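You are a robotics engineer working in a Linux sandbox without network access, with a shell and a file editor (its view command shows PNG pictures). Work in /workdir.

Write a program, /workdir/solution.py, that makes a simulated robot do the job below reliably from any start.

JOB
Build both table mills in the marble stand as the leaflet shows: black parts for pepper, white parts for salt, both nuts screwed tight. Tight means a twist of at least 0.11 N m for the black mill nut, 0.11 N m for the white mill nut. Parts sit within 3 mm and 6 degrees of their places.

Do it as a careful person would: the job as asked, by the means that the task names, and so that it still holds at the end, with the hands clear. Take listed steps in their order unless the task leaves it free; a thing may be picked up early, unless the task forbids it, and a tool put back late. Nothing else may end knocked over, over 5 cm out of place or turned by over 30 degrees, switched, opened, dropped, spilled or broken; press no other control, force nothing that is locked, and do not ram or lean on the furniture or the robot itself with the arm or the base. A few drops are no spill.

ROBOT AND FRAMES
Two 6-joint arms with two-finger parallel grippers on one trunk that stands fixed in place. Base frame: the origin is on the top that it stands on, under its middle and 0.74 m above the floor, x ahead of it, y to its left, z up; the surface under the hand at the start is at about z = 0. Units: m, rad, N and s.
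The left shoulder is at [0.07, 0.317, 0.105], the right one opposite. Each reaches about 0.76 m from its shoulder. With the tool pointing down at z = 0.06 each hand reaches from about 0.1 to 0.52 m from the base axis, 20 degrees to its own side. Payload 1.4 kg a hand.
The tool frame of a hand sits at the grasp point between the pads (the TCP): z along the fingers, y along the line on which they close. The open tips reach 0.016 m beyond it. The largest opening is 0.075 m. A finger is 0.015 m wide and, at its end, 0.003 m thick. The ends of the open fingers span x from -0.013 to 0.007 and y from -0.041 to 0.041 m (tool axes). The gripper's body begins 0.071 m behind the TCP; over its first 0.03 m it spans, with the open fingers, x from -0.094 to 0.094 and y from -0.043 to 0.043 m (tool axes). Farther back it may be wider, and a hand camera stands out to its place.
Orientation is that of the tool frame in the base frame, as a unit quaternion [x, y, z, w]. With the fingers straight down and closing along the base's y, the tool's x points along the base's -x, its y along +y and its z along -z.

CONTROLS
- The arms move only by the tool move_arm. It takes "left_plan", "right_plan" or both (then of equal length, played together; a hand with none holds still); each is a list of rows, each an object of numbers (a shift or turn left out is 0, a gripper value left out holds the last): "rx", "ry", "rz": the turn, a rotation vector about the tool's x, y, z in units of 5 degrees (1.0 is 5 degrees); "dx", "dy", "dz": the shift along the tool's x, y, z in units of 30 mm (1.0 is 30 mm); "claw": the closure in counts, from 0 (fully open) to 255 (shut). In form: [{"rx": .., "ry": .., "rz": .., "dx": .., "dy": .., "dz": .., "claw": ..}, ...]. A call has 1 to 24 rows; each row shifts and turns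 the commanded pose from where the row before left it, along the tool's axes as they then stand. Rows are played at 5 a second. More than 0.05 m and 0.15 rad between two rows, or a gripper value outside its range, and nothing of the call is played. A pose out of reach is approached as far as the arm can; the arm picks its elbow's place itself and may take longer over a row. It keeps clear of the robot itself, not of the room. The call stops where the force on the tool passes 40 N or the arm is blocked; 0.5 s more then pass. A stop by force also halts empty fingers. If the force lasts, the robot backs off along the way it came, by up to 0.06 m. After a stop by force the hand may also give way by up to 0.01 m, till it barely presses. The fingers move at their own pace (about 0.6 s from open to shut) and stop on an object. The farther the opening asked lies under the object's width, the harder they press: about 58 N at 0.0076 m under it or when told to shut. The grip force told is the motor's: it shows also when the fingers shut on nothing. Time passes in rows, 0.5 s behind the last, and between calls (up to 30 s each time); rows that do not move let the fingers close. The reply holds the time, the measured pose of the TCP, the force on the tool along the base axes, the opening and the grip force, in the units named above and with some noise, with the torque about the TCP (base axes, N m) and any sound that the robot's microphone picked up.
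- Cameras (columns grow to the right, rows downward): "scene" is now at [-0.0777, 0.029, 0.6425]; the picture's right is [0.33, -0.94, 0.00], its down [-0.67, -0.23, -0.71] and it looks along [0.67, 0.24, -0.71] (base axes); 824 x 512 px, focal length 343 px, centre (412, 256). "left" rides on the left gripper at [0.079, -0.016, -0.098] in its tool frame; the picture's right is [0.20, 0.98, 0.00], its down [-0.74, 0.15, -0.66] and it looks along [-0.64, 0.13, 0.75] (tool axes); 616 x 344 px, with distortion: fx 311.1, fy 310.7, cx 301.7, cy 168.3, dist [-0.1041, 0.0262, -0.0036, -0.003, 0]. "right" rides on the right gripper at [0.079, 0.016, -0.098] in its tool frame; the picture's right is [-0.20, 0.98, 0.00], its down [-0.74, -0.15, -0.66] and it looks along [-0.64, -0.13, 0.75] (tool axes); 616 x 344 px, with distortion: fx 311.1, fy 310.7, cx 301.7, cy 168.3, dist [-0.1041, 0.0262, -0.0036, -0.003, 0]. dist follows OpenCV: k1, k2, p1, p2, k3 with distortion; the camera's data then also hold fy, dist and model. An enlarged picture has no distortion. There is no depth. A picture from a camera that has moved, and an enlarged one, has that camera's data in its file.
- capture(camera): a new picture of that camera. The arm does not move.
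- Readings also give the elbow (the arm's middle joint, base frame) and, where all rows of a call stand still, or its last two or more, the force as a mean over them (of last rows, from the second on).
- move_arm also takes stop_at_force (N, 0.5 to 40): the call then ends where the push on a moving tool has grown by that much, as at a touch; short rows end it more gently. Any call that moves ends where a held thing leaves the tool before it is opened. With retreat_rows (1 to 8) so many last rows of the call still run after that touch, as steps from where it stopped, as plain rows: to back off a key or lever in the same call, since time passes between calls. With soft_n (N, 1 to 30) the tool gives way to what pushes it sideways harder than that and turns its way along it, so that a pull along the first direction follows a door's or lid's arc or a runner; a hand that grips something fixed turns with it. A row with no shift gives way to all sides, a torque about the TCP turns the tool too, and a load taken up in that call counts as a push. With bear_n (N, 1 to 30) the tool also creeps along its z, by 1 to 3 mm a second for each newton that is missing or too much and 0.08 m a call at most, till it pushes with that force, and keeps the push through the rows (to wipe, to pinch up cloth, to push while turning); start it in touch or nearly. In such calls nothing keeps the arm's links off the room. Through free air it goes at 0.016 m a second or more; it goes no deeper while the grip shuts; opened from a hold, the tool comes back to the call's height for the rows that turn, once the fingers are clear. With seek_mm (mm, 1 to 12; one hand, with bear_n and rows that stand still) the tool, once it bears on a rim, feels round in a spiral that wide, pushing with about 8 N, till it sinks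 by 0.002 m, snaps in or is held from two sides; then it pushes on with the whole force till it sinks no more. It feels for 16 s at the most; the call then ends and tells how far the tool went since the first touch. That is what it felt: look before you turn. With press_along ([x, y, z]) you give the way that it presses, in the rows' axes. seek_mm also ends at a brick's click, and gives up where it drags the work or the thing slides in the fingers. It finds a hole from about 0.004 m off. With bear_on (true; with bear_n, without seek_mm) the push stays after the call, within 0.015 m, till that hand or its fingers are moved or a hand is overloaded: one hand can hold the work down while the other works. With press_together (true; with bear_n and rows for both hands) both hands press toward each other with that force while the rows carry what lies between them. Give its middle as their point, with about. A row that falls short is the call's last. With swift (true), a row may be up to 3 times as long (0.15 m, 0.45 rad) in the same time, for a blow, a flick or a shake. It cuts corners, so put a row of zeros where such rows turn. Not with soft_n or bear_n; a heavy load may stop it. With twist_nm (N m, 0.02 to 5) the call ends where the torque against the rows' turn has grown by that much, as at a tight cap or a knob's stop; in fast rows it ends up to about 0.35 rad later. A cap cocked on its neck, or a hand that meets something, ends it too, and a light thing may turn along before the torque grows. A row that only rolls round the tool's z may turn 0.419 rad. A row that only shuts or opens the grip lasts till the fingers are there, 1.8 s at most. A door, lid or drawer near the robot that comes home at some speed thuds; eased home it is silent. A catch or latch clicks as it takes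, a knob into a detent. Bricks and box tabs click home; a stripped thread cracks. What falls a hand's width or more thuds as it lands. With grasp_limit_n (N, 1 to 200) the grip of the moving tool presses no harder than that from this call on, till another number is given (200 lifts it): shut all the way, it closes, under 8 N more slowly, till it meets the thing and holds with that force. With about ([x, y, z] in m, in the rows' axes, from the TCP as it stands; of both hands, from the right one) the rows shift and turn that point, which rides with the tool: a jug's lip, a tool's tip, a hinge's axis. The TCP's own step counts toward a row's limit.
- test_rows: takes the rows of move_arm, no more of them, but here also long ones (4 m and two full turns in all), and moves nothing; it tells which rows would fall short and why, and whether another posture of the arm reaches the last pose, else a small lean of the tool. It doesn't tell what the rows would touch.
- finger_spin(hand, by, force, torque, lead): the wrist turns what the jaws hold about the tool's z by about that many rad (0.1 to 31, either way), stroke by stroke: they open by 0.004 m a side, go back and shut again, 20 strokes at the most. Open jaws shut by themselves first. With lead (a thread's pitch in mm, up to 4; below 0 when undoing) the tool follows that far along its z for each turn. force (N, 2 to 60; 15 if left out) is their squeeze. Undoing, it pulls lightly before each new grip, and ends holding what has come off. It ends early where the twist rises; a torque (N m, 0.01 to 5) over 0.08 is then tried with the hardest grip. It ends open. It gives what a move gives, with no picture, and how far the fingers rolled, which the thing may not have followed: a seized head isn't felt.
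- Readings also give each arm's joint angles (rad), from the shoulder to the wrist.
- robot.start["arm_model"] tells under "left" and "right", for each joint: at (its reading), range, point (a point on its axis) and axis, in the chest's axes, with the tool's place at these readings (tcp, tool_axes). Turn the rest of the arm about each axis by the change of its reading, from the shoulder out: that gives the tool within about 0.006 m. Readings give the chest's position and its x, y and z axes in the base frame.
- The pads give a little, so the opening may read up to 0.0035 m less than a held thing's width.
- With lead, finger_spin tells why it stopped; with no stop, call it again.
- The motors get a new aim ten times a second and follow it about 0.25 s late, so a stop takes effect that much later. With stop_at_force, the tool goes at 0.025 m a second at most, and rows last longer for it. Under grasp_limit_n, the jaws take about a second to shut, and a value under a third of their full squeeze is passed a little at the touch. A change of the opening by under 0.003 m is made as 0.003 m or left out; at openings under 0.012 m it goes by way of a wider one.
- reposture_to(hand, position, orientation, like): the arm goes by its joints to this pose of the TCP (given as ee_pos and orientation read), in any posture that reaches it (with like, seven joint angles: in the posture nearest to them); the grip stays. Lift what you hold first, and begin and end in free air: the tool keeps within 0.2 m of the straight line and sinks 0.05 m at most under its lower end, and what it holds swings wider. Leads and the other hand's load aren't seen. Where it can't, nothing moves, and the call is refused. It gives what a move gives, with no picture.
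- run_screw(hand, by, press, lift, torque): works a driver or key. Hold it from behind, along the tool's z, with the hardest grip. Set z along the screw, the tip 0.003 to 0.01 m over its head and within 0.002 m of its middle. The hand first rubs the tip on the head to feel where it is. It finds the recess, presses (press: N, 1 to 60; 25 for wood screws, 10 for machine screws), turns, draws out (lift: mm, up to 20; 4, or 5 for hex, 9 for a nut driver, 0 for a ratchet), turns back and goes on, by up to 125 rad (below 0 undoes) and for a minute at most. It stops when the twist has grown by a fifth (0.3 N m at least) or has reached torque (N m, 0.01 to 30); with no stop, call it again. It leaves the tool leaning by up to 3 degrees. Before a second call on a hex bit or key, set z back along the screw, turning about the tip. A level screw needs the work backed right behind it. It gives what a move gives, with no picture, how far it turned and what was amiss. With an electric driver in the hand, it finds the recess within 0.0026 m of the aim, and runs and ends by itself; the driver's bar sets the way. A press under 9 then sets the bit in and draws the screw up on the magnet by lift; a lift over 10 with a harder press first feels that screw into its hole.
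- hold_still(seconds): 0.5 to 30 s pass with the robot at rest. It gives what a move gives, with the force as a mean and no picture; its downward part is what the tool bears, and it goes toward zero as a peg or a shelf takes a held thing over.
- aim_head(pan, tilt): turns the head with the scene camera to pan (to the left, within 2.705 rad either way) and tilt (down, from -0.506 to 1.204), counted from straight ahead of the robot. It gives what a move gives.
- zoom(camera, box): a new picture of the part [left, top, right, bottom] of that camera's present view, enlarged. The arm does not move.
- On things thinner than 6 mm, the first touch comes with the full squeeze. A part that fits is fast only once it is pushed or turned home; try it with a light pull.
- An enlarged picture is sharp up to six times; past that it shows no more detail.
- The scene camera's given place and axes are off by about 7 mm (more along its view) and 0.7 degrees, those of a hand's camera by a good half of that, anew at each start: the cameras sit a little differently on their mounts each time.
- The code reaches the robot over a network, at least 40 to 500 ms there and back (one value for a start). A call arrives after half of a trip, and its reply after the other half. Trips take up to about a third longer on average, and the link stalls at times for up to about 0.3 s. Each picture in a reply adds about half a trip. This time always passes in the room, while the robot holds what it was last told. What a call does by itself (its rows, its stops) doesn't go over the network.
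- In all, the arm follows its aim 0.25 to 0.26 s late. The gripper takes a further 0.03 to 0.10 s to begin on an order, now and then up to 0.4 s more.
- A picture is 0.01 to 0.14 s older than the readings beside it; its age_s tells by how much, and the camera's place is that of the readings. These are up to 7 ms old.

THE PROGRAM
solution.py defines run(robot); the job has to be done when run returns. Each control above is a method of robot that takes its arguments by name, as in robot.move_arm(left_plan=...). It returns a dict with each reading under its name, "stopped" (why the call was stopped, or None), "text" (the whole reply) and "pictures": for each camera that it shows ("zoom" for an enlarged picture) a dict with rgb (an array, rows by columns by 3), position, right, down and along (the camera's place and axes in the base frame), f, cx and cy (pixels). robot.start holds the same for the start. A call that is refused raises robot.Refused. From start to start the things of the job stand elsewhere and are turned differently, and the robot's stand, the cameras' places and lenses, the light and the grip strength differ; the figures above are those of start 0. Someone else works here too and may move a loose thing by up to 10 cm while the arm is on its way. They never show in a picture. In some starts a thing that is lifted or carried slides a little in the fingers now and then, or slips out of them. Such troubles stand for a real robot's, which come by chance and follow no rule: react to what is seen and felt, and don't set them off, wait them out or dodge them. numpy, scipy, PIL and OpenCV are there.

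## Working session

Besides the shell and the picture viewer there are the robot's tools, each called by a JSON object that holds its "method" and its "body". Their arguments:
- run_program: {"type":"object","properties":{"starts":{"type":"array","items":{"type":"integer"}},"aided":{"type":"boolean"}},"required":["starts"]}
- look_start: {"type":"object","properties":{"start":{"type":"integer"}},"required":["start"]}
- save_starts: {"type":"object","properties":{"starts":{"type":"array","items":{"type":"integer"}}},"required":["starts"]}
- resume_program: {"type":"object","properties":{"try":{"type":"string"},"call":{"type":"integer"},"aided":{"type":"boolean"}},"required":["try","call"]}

Start 0 reads:
time: 0.0
left_ee_pos: [0.1591, 0.5396, 0.134]
left_orientation: [-0.002, 1.0, 0.004, -0.001]
left_wrist_force: [-0.7, 0.7, 0.8]
left_wrist_torque: [-0.01, 0.04, 0.03]
left_gripper_width: 0.075
left_gripper_force: 0.1
left_joint angles: [-1.03, 0.021, 0.0, 1.768, 1.346, 1.578, -1.025]
left_elbow: [0.073, 0.322, 0.3691]
right_ee_pos: [0.398, -0.2972, 0.132]
right_orientation: [0.003, 1.0, 0.002, 0.0]
right_wrist_force: [-0.7, -0.2, -0.2]
right_wrist_torque: [-0.03, -0.02, 0.0]
right_gripper_width: 0.075
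right_gripper_force: 0.1
right_joint angles: [0.003, 0.435, 0.0, 1.267, 1.44, 1.566, 0.009]
right_elbow: [0.1911, -0.2989, 0.345]
chest position: [-0.0, 0.0, 0.105]
chest axes: [[1.0, 0.0, 0.0], [0.0, 1.0, 0.0], [0.0, 0.0, 1.0]]
head pan, tilt: [0.339, 0.782]
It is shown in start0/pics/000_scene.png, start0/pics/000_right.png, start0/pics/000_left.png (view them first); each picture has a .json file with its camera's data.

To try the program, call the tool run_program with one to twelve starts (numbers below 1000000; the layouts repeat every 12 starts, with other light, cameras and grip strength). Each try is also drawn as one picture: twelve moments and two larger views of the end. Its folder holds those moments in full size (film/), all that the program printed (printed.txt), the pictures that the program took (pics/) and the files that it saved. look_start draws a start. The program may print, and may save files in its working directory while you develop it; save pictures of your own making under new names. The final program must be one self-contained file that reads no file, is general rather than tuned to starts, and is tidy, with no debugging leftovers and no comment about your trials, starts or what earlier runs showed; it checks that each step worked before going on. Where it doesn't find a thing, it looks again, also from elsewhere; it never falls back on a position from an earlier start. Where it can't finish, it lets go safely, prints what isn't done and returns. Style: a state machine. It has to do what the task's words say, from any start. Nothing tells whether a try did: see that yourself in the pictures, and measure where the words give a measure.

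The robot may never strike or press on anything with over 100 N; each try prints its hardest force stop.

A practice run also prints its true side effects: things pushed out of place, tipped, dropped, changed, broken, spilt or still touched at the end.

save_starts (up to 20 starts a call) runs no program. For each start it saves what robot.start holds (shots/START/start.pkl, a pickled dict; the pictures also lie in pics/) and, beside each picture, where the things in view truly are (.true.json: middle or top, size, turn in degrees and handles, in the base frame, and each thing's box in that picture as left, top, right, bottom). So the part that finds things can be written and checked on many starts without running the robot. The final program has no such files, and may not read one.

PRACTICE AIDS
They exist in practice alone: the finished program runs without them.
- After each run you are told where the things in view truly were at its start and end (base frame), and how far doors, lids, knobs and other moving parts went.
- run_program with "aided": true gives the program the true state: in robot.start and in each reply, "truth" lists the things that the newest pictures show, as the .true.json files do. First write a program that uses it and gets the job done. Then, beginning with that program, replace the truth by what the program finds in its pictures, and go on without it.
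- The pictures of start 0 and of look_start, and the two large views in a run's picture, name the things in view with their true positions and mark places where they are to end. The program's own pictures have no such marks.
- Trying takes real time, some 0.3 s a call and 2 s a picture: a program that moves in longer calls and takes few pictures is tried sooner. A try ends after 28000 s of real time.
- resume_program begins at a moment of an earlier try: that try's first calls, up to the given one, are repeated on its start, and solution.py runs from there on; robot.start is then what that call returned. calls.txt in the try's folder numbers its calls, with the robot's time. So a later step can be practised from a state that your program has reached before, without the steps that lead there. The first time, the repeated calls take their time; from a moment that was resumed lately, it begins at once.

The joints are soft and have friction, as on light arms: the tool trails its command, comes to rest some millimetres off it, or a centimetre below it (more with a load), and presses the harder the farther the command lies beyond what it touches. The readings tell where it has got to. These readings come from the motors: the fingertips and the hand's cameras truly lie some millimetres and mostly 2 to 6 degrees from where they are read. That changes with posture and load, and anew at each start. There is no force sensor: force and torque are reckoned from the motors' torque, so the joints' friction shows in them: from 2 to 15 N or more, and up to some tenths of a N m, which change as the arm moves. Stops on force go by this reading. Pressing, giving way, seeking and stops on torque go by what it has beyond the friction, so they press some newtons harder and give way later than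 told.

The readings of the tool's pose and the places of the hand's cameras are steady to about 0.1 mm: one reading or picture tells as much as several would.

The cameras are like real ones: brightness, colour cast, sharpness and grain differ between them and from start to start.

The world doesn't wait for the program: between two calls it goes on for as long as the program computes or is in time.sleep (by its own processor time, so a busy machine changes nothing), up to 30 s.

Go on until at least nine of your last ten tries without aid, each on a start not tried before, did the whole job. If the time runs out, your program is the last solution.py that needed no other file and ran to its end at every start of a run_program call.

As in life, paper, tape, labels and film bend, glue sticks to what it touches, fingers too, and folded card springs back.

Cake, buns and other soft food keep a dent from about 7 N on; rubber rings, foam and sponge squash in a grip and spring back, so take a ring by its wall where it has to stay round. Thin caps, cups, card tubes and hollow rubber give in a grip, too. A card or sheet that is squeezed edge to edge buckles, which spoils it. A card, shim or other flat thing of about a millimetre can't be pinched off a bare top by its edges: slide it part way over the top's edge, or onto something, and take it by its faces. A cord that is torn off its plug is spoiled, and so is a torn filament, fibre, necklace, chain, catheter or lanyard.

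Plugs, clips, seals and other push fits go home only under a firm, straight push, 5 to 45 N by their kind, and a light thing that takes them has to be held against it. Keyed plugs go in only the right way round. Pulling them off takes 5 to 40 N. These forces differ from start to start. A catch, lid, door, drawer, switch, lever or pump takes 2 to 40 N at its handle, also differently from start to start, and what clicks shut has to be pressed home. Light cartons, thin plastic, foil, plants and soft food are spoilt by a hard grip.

```bash
cd /workdir; ls -laR . | head -50; cat start0/pics/*.json; nproc; free -g; python3 -c "import sys,numpy,scipy,cv2,PIL;print(sys.version,numpy.__version__,scipy.__version__,cv2.__version__)"; pip list 2>/dev/null
```

```text
.:
total 16
drwxr-xr-x  4 agent agent 4096 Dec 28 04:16 .
drwxr-xr-x 22 root  root  4096 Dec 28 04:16 ..
drwxr-xr-x  2 agent agent 4096 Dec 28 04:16 pics
drwxr-xr-x  3 agent agent 4096 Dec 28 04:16 start0

./pics:
total 8
drwxr-xr-x 2 agent agent 4096 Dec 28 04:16 .
drwxr-xr-x 4 agent agent 4096 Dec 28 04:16 ..

./start0:
total 12
drwxr-xr-x 3 agent agent 4096 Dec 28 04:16 .
drwxr-xr-x 4 agent agent 4096 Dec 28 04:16 ..
drwxr-xr-x 2 agent agent 4096 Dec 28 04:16 pics

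./start0/pics:
total 1060
drwxr-xr-x 2 agent agent   4096 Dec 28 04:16 .
drwxr-xr-x 3 agent agent   4096 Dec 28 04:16 ..
-rw-r--r-- 1 agent agent    276 Jan  1  1970 000_left.json
-rw-r--r-- 1 agent agent 226991 Jan  1  1970 000_left.png
-rw-r--r-- 1 agent agent    276 Jan  1  1970 000_right.json
-rw-r--r-- 1 agent agent 295452 Jan  1  1970 000_right.png
-rw-r--r-- 1 agent agent    194 Jan  1  1970 000_scene.json
-rw-r--r-- 1 agent agent 533908 Jan  1  1970 000_scene.png
{"position": [0.0807, 0.5221, 0.2321], "right": [-0.2063, 0.9785, 0.0074], "down": [0.7404, 0.1512, 0.6551], "along": [0.6398, 0.1406, -0.7555], "f": 311.1, "cx": 301.7, "cy": 168.3, "fy": 310.7, "dist": [-0.1041, 0.0262, -0.0036, -0.003, 0], "model": "radial", "age_s": 0.09}{"position": [0.3193, -0.2806, 0.2294], "right": [0.2088, 0.9779, 0.0038], "down": [0.7379, -0.16, 0.6557], "along": [0.6418, -0.1341, -0.755], "f": 311.1, "cx": 301.7, "cy": 168.3, "fy": 310.7, "dist": [-0.1041, 0.0262, -0.0036, -0.003, 0], "model": "radial", "age_s": 0.085}{"position": [-0.0777, 0.029, 0.6425], "right": [0.3329, -0.943, 0.0], "down": [-0.665, -0.2347, -0.709], "along": [0.6686, 0.236, -0.7052], "f": 342.6, "cx": 412.0, "cy": 256.0, "age_s": 0.088}2
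               total        used        free      shared  buff/cache   available
Mem:               3           0           3           0           0           3
Swap:              0           0           0
3.13.15 (main, Aug  5 2026, 12:25:43) [GCC 15.3.0] 2.3.5 1.16.1 4.12.0
```

View /workdir/start0/pics/000_scene.png

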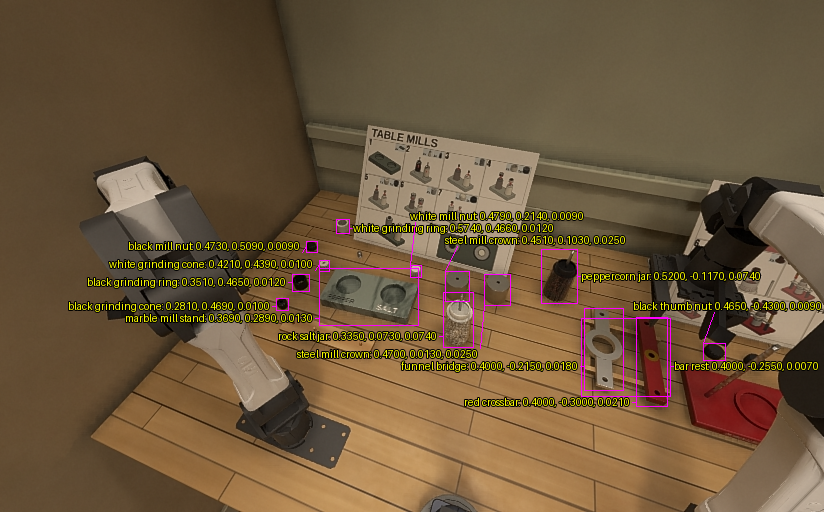

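View /workdir/start0/pics/000_right.png

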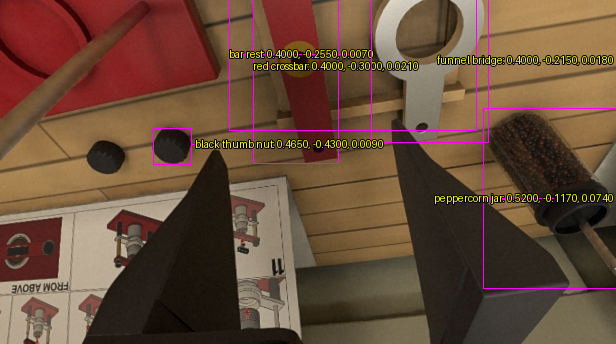

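View /workdir/start0/pics/000_left.png

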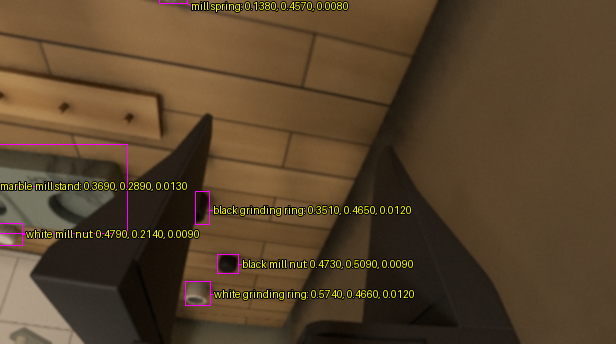

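{"method": "save_starts", "body": {"starts": [0,1,2,3,4,5,6,7,8,9,10,11]}}

```text
shots/0: start.pkl, pics/000_scene.true.json, pics/000_right.true.json, pics/000_left.true.json
shots/1: start.pkl, pics/000_scene.true.json, pics/000_right.true.json, pics/000_left.true.json
shots/2: start.pkl, pics/000_scene.true.json, pics/000_right.true.json, pics/000_left.true.json
shots/3: start.pkl, pics/000_scene.true.json, pics/000_right.true.json, pics/000_left.true.json
shots/4: start.pkl, pics/000_scene.true.json, pics/000_right.true.json, pics/000_left.true.json
shots/5: start.pkl, pics/000_scene.true.json, pics/000_right.true.json, pics/000_left.true.json
shots/6: start.pkl, pics/000_scene.true.json, pics/000_right.true.json, pics/000_left.true.json
shots/7: start.pkl, pics/000_scene.true.json, pics/000_right.true.json, pics/000_left.true.json
shots/8: start.pkl, pics/000_scene.true.json, pics/000_right.true.json, pics/000_left.true.json
shots/9: start.pkl, pics/000_scene.true.json, pics/000_right.true.json, pics/000_left.true.json
shots/10: start.pkl, pics/000_scene.true.json, pics/000_right.true.json, pics/000_left.true.json
shots/11: start.pkl, pics/000_scene.true.json, pics/000_right.true.json, pics/000_left.true.json
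```

```bash
cd /workdir; cat > solution.py <<'E'
import numpy as np
from PIL import Image
def run(robot):
    s=robot.start
    for k,v in s.items():
        if k!='pictures': print(k,v)
    print([m for m in dir(robot)])
    r=robot.zoom(camera='scene',box=[340,115,560,285])
    print(r['text'])
    r=robot.zoom(camera='scene',box=[350,120,450,200])
    r=robot.zoom(camera='scene',box=[440,135,545,215])
    r=robot.zoom(camera='scene',box=[345,165,450,255])
    r=robot.zoom(camera='scene',box=[425,180,535,280])
    r=robot.zoom(camera='scene',box=[265,205,425,335])
    r=robot.zoom(camera='scene',box=[430,240,590,355])
    print({k:(v if k!='rgb' else v.shape) for k,v in r['pictures']['zoom'].items()})
E
```

```text
(no output)
```

{"method": "run_program", "body": {"starts": [0], "aided": true}}

```text
start 0: the program ran to its end; ended at 1 s after 7 calls; force stops 0; side effects: none; picture: runs/002_start0/film.png
truly, at the start (base frame, m): marble mill stand middle [0.369, 0.289, 0.013], turned -86.0 degrees; peppercorn jar middle [0.52, -0.117, 0.074], turned 154.0 degrees; mill spring middle [0.138, 0.457, 0.008], turned 65.0 degrees; black grinding ring middle [0.351, 0.465, 0.012], turned -31.0 degrees; black grinding cone middle [0.281, 0.469, 0.01], turned 119.0 degrees; steel mill crown middle [0.451, 0.103, 0.025], turned 59.0 degrees; rock salt jar middle [0.335, 0.073, 0.074], turned -123.0 degrees; white grinding ring middle [0.574, 0.466, 0.012], turned 4.0 degrees; white grinding cone middle [0.421, 0.439, 0.01], turned -165.0 degrees; steel mill crown middle [0.47, 0.013, 0.025], turned 148.0 degrees; black mill nut middle [0.473, 0.509, 0.009], turned -36.0 degrees; white mill nut middle [0.479, 0.214, 0.009], turned -27.0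 degrees; red crossbar middle [0.4, -0.3, 0.021], turned 0.0 degrees; bar rest middle [0.4, -0.255, 0.007], turned 0.0 degrees; funnel bridge middle [0.4, -0.215, 0.018], turned 0.0 degrees; black thumb nut middle [0.465, -0.43, 0.009], turned -180.0 degrees
truly, at the end (base frame, m): marble mill stand middle [0.369, 0.289, 0.013], turned -86.0 degrees; peppercorn jar middle [0.52, -0.117, 0.074], turned 154.0 degrees; mill spring middle [0.138, 0.457, 0.008], turned 65.0 degrees; black grinding ring middle [0.351, 0.465, 0.012], turned -31.0 degrees; black grinding cone middle [0.281, 0.469, 0.01], turned 119.0 degrees; steel mill crown middle [0.451, 0.103, 0.025], turned 59.0 degrees; rock salt jar middle [0.335, 0.073, 0.074], turned -123.0 degrees; white grinding ring middle [0.574, 0.466, 0.012], turned 4.0 degrees; white grinding cone middle [0.421, 0.439, 0.01], turned -165.0 degrees; steel mill crown middle [0.47, 0.013, 0.025], turned 148.0 degrees; black mill nut middle [0.473, 0.509, 0.009], turned -36.0 degrees; white mill nut middle [0.479, 0.214, 0.009], turned -27.0 degrees; red crossbar middle [0.4, -0.3, 0.021], turned 0.0 degrees; bar rest middle [0.4, -0.255, 0.007], turned 0.0 degrees; funnel bridge middle [0.4, -0.215, 0.018], turned 0.0 degrees; black thumb nut middle [0.465, -0.43, 0.009], turned -180.0 degrees
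], 'size': [0.184, 0.07, 0.01], 'yaw': 0.0, 'tilt': 0, 'foot_top_z': [0.013, 0.023]}, {'name': 'black thumb nut', 'centre': [0.465, -0.43, 0.009], 'size': [0.03, 0.03, 0.018], 'yaw': -180.0, 'tilt': 0, 'foot_top_z': [0.0, 0.018]}]
arm_model {'left': {'at': [-1.0294, 0.02164, 0.0, 1.76819, 1.346, 1.57708, -1.02503], 'range': [[-2.58309, 3.01942], [-1.53589, 2.05949], [0.0, 0.0], [0.03491, 3.05433], [-1.53589, 1.53589], [0.03491, 3.10669], [-2.05949, 2.05949]], 'point': [[0.06, 0.3, -0.0409], [0.0703, 0.3171, 0.0], [0.0703, 0.3171, 0.0], [0.0733, 0.322, 0.264], [0.2033, 0.5381, 0.2693], [0.2238, 0.5724, 0.1955], [0.2034, 0.5388, 0.16]], 'axis': [[0.0, 0.0, -1.0], [-0.857, 0.5154, 0.0], [0.0, 0.0, 0.0], [-0.857, 0.5154, 0.0], [-0.857, 0.5154, 0.0], [0.5154, 0.857, 0.0057], [0.0024, -0.0081, 1.0]], 'slides': [False, False, False, False, False, False, False], 'tcp': [0.159, 0.5397, 0.0291], 'tool_axes': [[-1.0, -0.0043, 0.0024], [-0.0043, 1.0, 0.0081], [-0.0024, 0.0081, -1.0]]}, 'right': {'at': [0.00419, 0.43389, 0.0, 1.26728, 1.43955, 1.56556, 0.00925], 'range': [[-2.58309, 3.01942], [-1.53589, 2.05949], [0.0, 0.0], [0.03491, 3.05433], [-1.53589, 1.53589], [0.03491, 3.10669], [-2.05949, 2.05949]], 'point': [[0.06, -0.3, -0.0409], [0.08, -0.2999, 0.0], [0.08, -0.2999, 0.0], [0.191, -0.2994, 0.2396], [0.4417, -0.2984, 0.2672], [0.4813, -0.2982, 0.1932], [0.4418, -0.2982, 0.1579]], 'axis': [[0.0, 0.0, 1.0], [-0.0042, 1.0, 0.0], [0.0, 0.0, 0.0], [-0.0042, 1.0, 0.0], [-0.0042, 1.0, 0.0], [-1.0, -0.0042, -0.0008], [0.0008, 0.0052, -1.0]], 'slides': [False, False, False, False, False, False, False], 'tcp': [0.3979, -0.2973, 0.0269], 'tool_axes': [[-1.0, 0.0051, -0.0008], [0.0051, 1.0, 0.0052], [0.0008, 0.0052, -1.0]]}}
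['Refused', '__class__', '__delattr__', '__dict__', '__dir__', '__doc__', '__eq__', '__firstlineno__', '__format__', '__ge__', '__getattr__', '__getattribute__', '__getstate__', '__gt__', '__hash__', '__init__', '__init_subclass__', '__le__', '__lt__', '__module__', '__ne__', '__new__', '__reduce__', '__reduce_ex__', '__repr__', '__setattr__', '__sizeof__', '__static_attributes__', '__str__', '__subclasshook__', '__weakref__', '_answer', '_n', 'start']
3.01 times; it has an f, cx and cy of its own
{'position': array([-0.0777,  0.029 ,  0.6425]), 'right': array([ 0.3329, -0.943 ,  0.    ]), 'down': array([-0.665 , -0.2347, -0.709 ]), 'along': array([ 0.6686,  0.236 , -0.7052]), 'f': 1525.4, 'cx': -24.3, 'cy': 71.2, 'age_s': 0.091, 'rgb': (512, 824, 3)}
```

```bash
cd /workdir; ls -R runs | head -60; cat runs/002_start0/printed.txt | cut -c1-6000; cat runs/002_start0/calls.txt; ls -R shots/0
```

```text
runs:
002_start0

runs/002_start0:
calls.txt
film
film.png
pics
printed.txt
solution.py

runs/002_start0/film:
00_0s.png
01_0s.png
02_0s.png
03_0s.png
04_0s.png
05_0s.png
06_1s.png
07_1s.png
08_1s.png
09_1s.png
10_1s.png
11_1s.png

runs/002_start0/pics:
000_left.json
000_left.png
000_right.json
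000_right.png
000_scene.json
000_scene.png
001_zoom.json
001_zoom.png
002_zoom.json
002_zoom.png
003_zoom.json
003_zoom.png
004_zoom.json
004_zoom.png
005_zoom.json
005_zoom.png
006_zoom.json
006_zoom.png
007_zoom.json
007_zoom.png
stopped None
text time: 0.0
left_ee_pos: [0.1591, 0.5396, 0.134]
left_orientation: [-0.002, 1.0, 0.004, -0.001]
left_wrist_force: [-0.7, 0.7, 0.8]
left_wrist_torque: [-0.01, 0.04, 0.03]
left_gripper_width: 0.075
left_gripper_force: 0.1
left_joint angles: [-1.03, 0.021, 0.0, 1.768, 1.346, 1.578, -1.025]
left_elbow: [0.073, 0.322, 0.3691]
right_ee_pos: [0.398, -0.2972, 0.132]
right_orientation: [0.003, 1.0, 0.002, 0.0]
right_wrist_force: [-0.7, -0.2, -0.2]
right_wrist_torque: [-0.03, -0.02, 0.0]
right_gripper_width: 0.075
right_gripper_force: 0.1
right_joint angles: [0.003, 0.435, 0.0, 1.267, 1.44, 1.566, 0.009]
right_elbow: [0.1911, -0.2989, 0.345]
chest position: [-0.0, 0.0, 0.105]
chest axes: [[1.0, 0.0, 0.0], [0.0, 1.0, 0.0], [0.0, 0.0, 1.0]]
head pan, tilt: [0.339, 0.782]
time 0.0
left_ee_pos [0.1591, 0.5396, 0.134]
left_orientation [-0.002, 1.0, 0.004, -0.001]
left_wrist_force [-0.7, 0.7, 0.8]
left_wrist_torque [-0.01, 0.04, 0.03]
left_gripper_width 0.075
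left_gripper_force 0.1
left_joint angles [-1.03, 0.021, 0.0, 1.768, 1.346, 1.578, -1.025]
left_elbow [0.073, 0.322, 0.3691]
right_ee_pos [0.398, -0.2972, 0.132]
right_orientation [0.003, 1.0, 0.002, 0.0]
right_wrist_force [-0.7, -0.2, -0.2]
right_wrist_torque [-0.03, -0.02, 0.0]
right_gripper_width 0.075
right_gripper_force 0.1
right_joint angles [0.003, 0.435, 0.0, 1.267, 1.44, 1.566, 0.009]
right_elbow [0.1911, -0.2989, 0.345]
chest position [-0.0, 0.0, 0.105]
chest axes [[1.0, 0.0, 0.0], [0.0, 1.0, 0.0], [0.0, 0.0, 1.0]]
head pan, tilt [0.339, 0.782]
truth [{'name': 'marble mill stand', 'centre': [0.369, 0.289, 0.013], 'size': [0.21, 0.1, 0.026], 'yaw': -86.0, 'tilt': 0, 'foot_top_z': [0.0, 0.026]}, {'name': 'peppercorn jar', 'centre': [0.52, -0.117, 0.074], 'size': [0.056, 0.056, 0.148], 'yaw': 154.0, 'tilt': 0, 'foot_top_z': [0.0, 0.148]}, {'name': 'mill spring', 'centre': [0.138, 0.457, 0.008], 'size': [0.013, 0.013, 0.016], 'yaw': 65.0, 'tilt': 0, 'foot_top_z': [0.0, 0.016]}, {'name': 'black grinding ring', 'centre': [0.351, 0.465, 0.012], 'size': [0.034, 0.034, 0.024], 'yaw': -31.0, 'tilt': 0, 'foot_top_z': [0.0, 0.024]}, {'name': 'black grinding cone', 'centre': [0.281, 0.469, 0.01], 'size': [0.023, 0.023, 0.02], 'yaw': 119.0, 'tilt': 0, 'foot_top_z': [0.0, 0.02]}, {'name': 'steel mill crown', 'centre': [0.451, 0.103, 0.025], 'size': [0.054, 0.054, 0.05], 'yaw': 59.0, 'tilt': 0, 'foot_top_z': [0.0, 0.05]}, {'name': 'rock salt jar', 'centre': [0.335, 0.073, 0.074], 'size': [0.056, 0.056, 0.148], 'yaw': -123.0, 'tilt': 0, 'foot_top_z': [0.0, 0.148]}, {'name': 'white grinding ring', 'centre': [0.574, 0.466, 0.012], 'size': [0.034, 0.034, 0.024], 'yaw': 4.0, 'tilt': 0, 'foot_top_z': [0.0, 0.024]}, {'name': 'white grinding cone', 'centre': [0.421, 0.439, 0.01], 'size':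 [0.023, 0.023, 0.02], 'yaw': -165.0, 'tilt': 0, 'foot_top_z': [0.0, 0.02]}, {'name': 'steel mill crown', 'centre': [0.47, 0.013, 0.025], 'size': [0.054, 0.054, 0.05], 'yaw': 148.0, 'tilt': 0, 'foot_top_z': [0.0, 0.05]}, {'name': 'black mill nut', 'centre': [0.473, 0.509, 0.009], 'size': [0.026, 0.026, 0.017], 'yaw': -36.0, 'tilt': 0, 'foot_top_z': [0.0, 0.017]}, {'name': 'white mill nut', 'centre': [0.479, 0.214, 0.009], 'size': [0.026, 0.026, 0.017], 'yaw': -27.0, 'tilt': 0, 'foot_top_z': [0.0, 0.017]}, {'name': 'red crossbar', 'centre': [0.4, -0.3, 0.021], 'size': [0.184, 0.028, 0.014], 'yaw': 0.0, 'tilt': 0, 'foot_top_z': [0.014, 0.028]}, {'name': 'bar rest', 'centre': [0.4, -0.255, 0.007], 'size': [0.126, 0.15, 0.014], 'yaw': 0.0, 'tilt': 0, 'foot_top_z': [0.0, 0.014]}, {'name': 'funnel bridge', 'centre': [0.4, -0.215, 0.018], 'size': [0.184, 0.07, 0.01], 'yaw': 0.0, 'tilt': 0, 'foot_top_z': [0.013, 0.023]}, {'name': 'black thumb nut', 'centre': [0.465, -0.43, 0.009], 'size': [0.03, 0.03, 0.018], 'yaw': -180.0, 'tilt': 0, 'foot_top_z': [0.0, 0.018]}]
arm_model {'left': {'at': [-1.0294, 0.02164, 0.0, 1.76819, 1.346, 1.57708, -1.02503], 'range': [[-2.58309, 3.01942], [-1.53589, 2.05949], [0.0, 0.0], [0.03491, 3.05433], [-1.53589, 1.53589], [0.03491, 3.10669], [-2.05949, 2.05949]], 'point': [[0.06, 0.3, -0.0409], [0.0703, 0.3171, 0.0], [0.0703, 0.3171, 0.0], [0.0733, 0.322, 0.264], [0.2033, 0.5381, 0.2693], [0.2238, 0.5724, 0.1955], [0.2034, 0.5388, 0.16]], 'axis': [[0.0, 0.0, -1.0], [-0.857, 0.5154, 0.0], [0.0, 0.0, 0.0], [-0.857, 0.5154, 0.0], [-0.857, 0.5154, 0.0], [0.5154, 0.857, 0.0057], [0.0024, -0.0081, 1.0]], 'slides': [False, False, False, False, False, False, False], 'tcp': [0.159, 0.5397, 0.0291], 'tool_axes': [[-1.0, -0.0043, 0.0024], [-0.0043, 1.0, 0.0081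], [-0.0024, 0.0081, -1.0]]}, 'right': {'at': [0.00419, 0.43389, 0.0, 1.26728, 1.43955, 1.56556, 0.00925], 'range': [[-2.58309, 3.01942], [-1.53589, 2.05949], [0.0, 0.0], [0.03491, 3.05433], [-1.53589, 1.53589], [0.03491, 3.10669], [-2.05949, 2.05949]], 'point': [[0.06, -0.3, -0.0409], [0.08, -0.2999, 0.0], [0.08, -0.2999, 0.0], [0.191, -0.2994, 0.2396], [0.4417, -0.2984, 0.2672], [0.4813, -0.2982, 0.1932], [0.4418, -0.2982, 0.1579]], 'axis': [[0.0, 0.0, 1.0], [-0.0042, 1.0, 0.0], [0.0, 0.0, 0.0], [-0.0042, 1.0, 0.0], [-0.0042, 1.0, 0.0], [-1.0, -0.0042, -0.0008], [0.0008, 0.0052, -1.0]], 'slides': [False, False, False, False, False, False, False], 'tcp': [0.3979, -0.2973, 0.0269], 'tool_axes': [[-1.0, 0.0051, -0.0008], [0.0051, 1.0, 0.0052], [0.0008, 0.0052, -1.0]]}}
['Refused', '__class__', '__delattr__', '__dict__', '__dir__', '__doc__', '__eq__', '__firstlineno__', '__format__', '__ge__', '__getattr__', '__getattribute__', '__getstate__', '__gt__', '__hash__', '__init__', '__init_subclass__', '__le__', '__lt__', '__module__', '__ne__', '__new__', '__reduce__', '__reduce_ex__', '__repr__', '__setattr__', '__sizeof__', '__static_attributes__', '__str__', '__subclasshook__', '__weakref__', '_answer', '_n', 'start']
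3.01 times; it has an f, cx and cy of its own
{'position': array([-0.0777,  0.029 ,  0.6425]), 'right': array([ 0.3329, -0.943 ,  0.    ]), 'down': array([-0.665 , -0.2347, -0.709 ]), 'along': array([ 0.6686,  0.236 , -0.7052]), 'f': 1525.4, 'cx': -24.3, 'cy': 71.2, 'age_s': 0.091, 'rgb': (512, 824, 3)}
1 0.1 s zoom
2 0.2 s zoom
3 0.4 s zoom
4 0.5 s zoom
5 0.7 s zoom
6 0.8 s zoom
7 0.9 s zoom
shots/0:
pics
start.pkl

shots/0/pics:
000_left.json
000_left.png
000_left.true.json
000_right.json
000_right.png
000_right.true.json
000_scene.json
000_scene.png
000_scene.true.json
```

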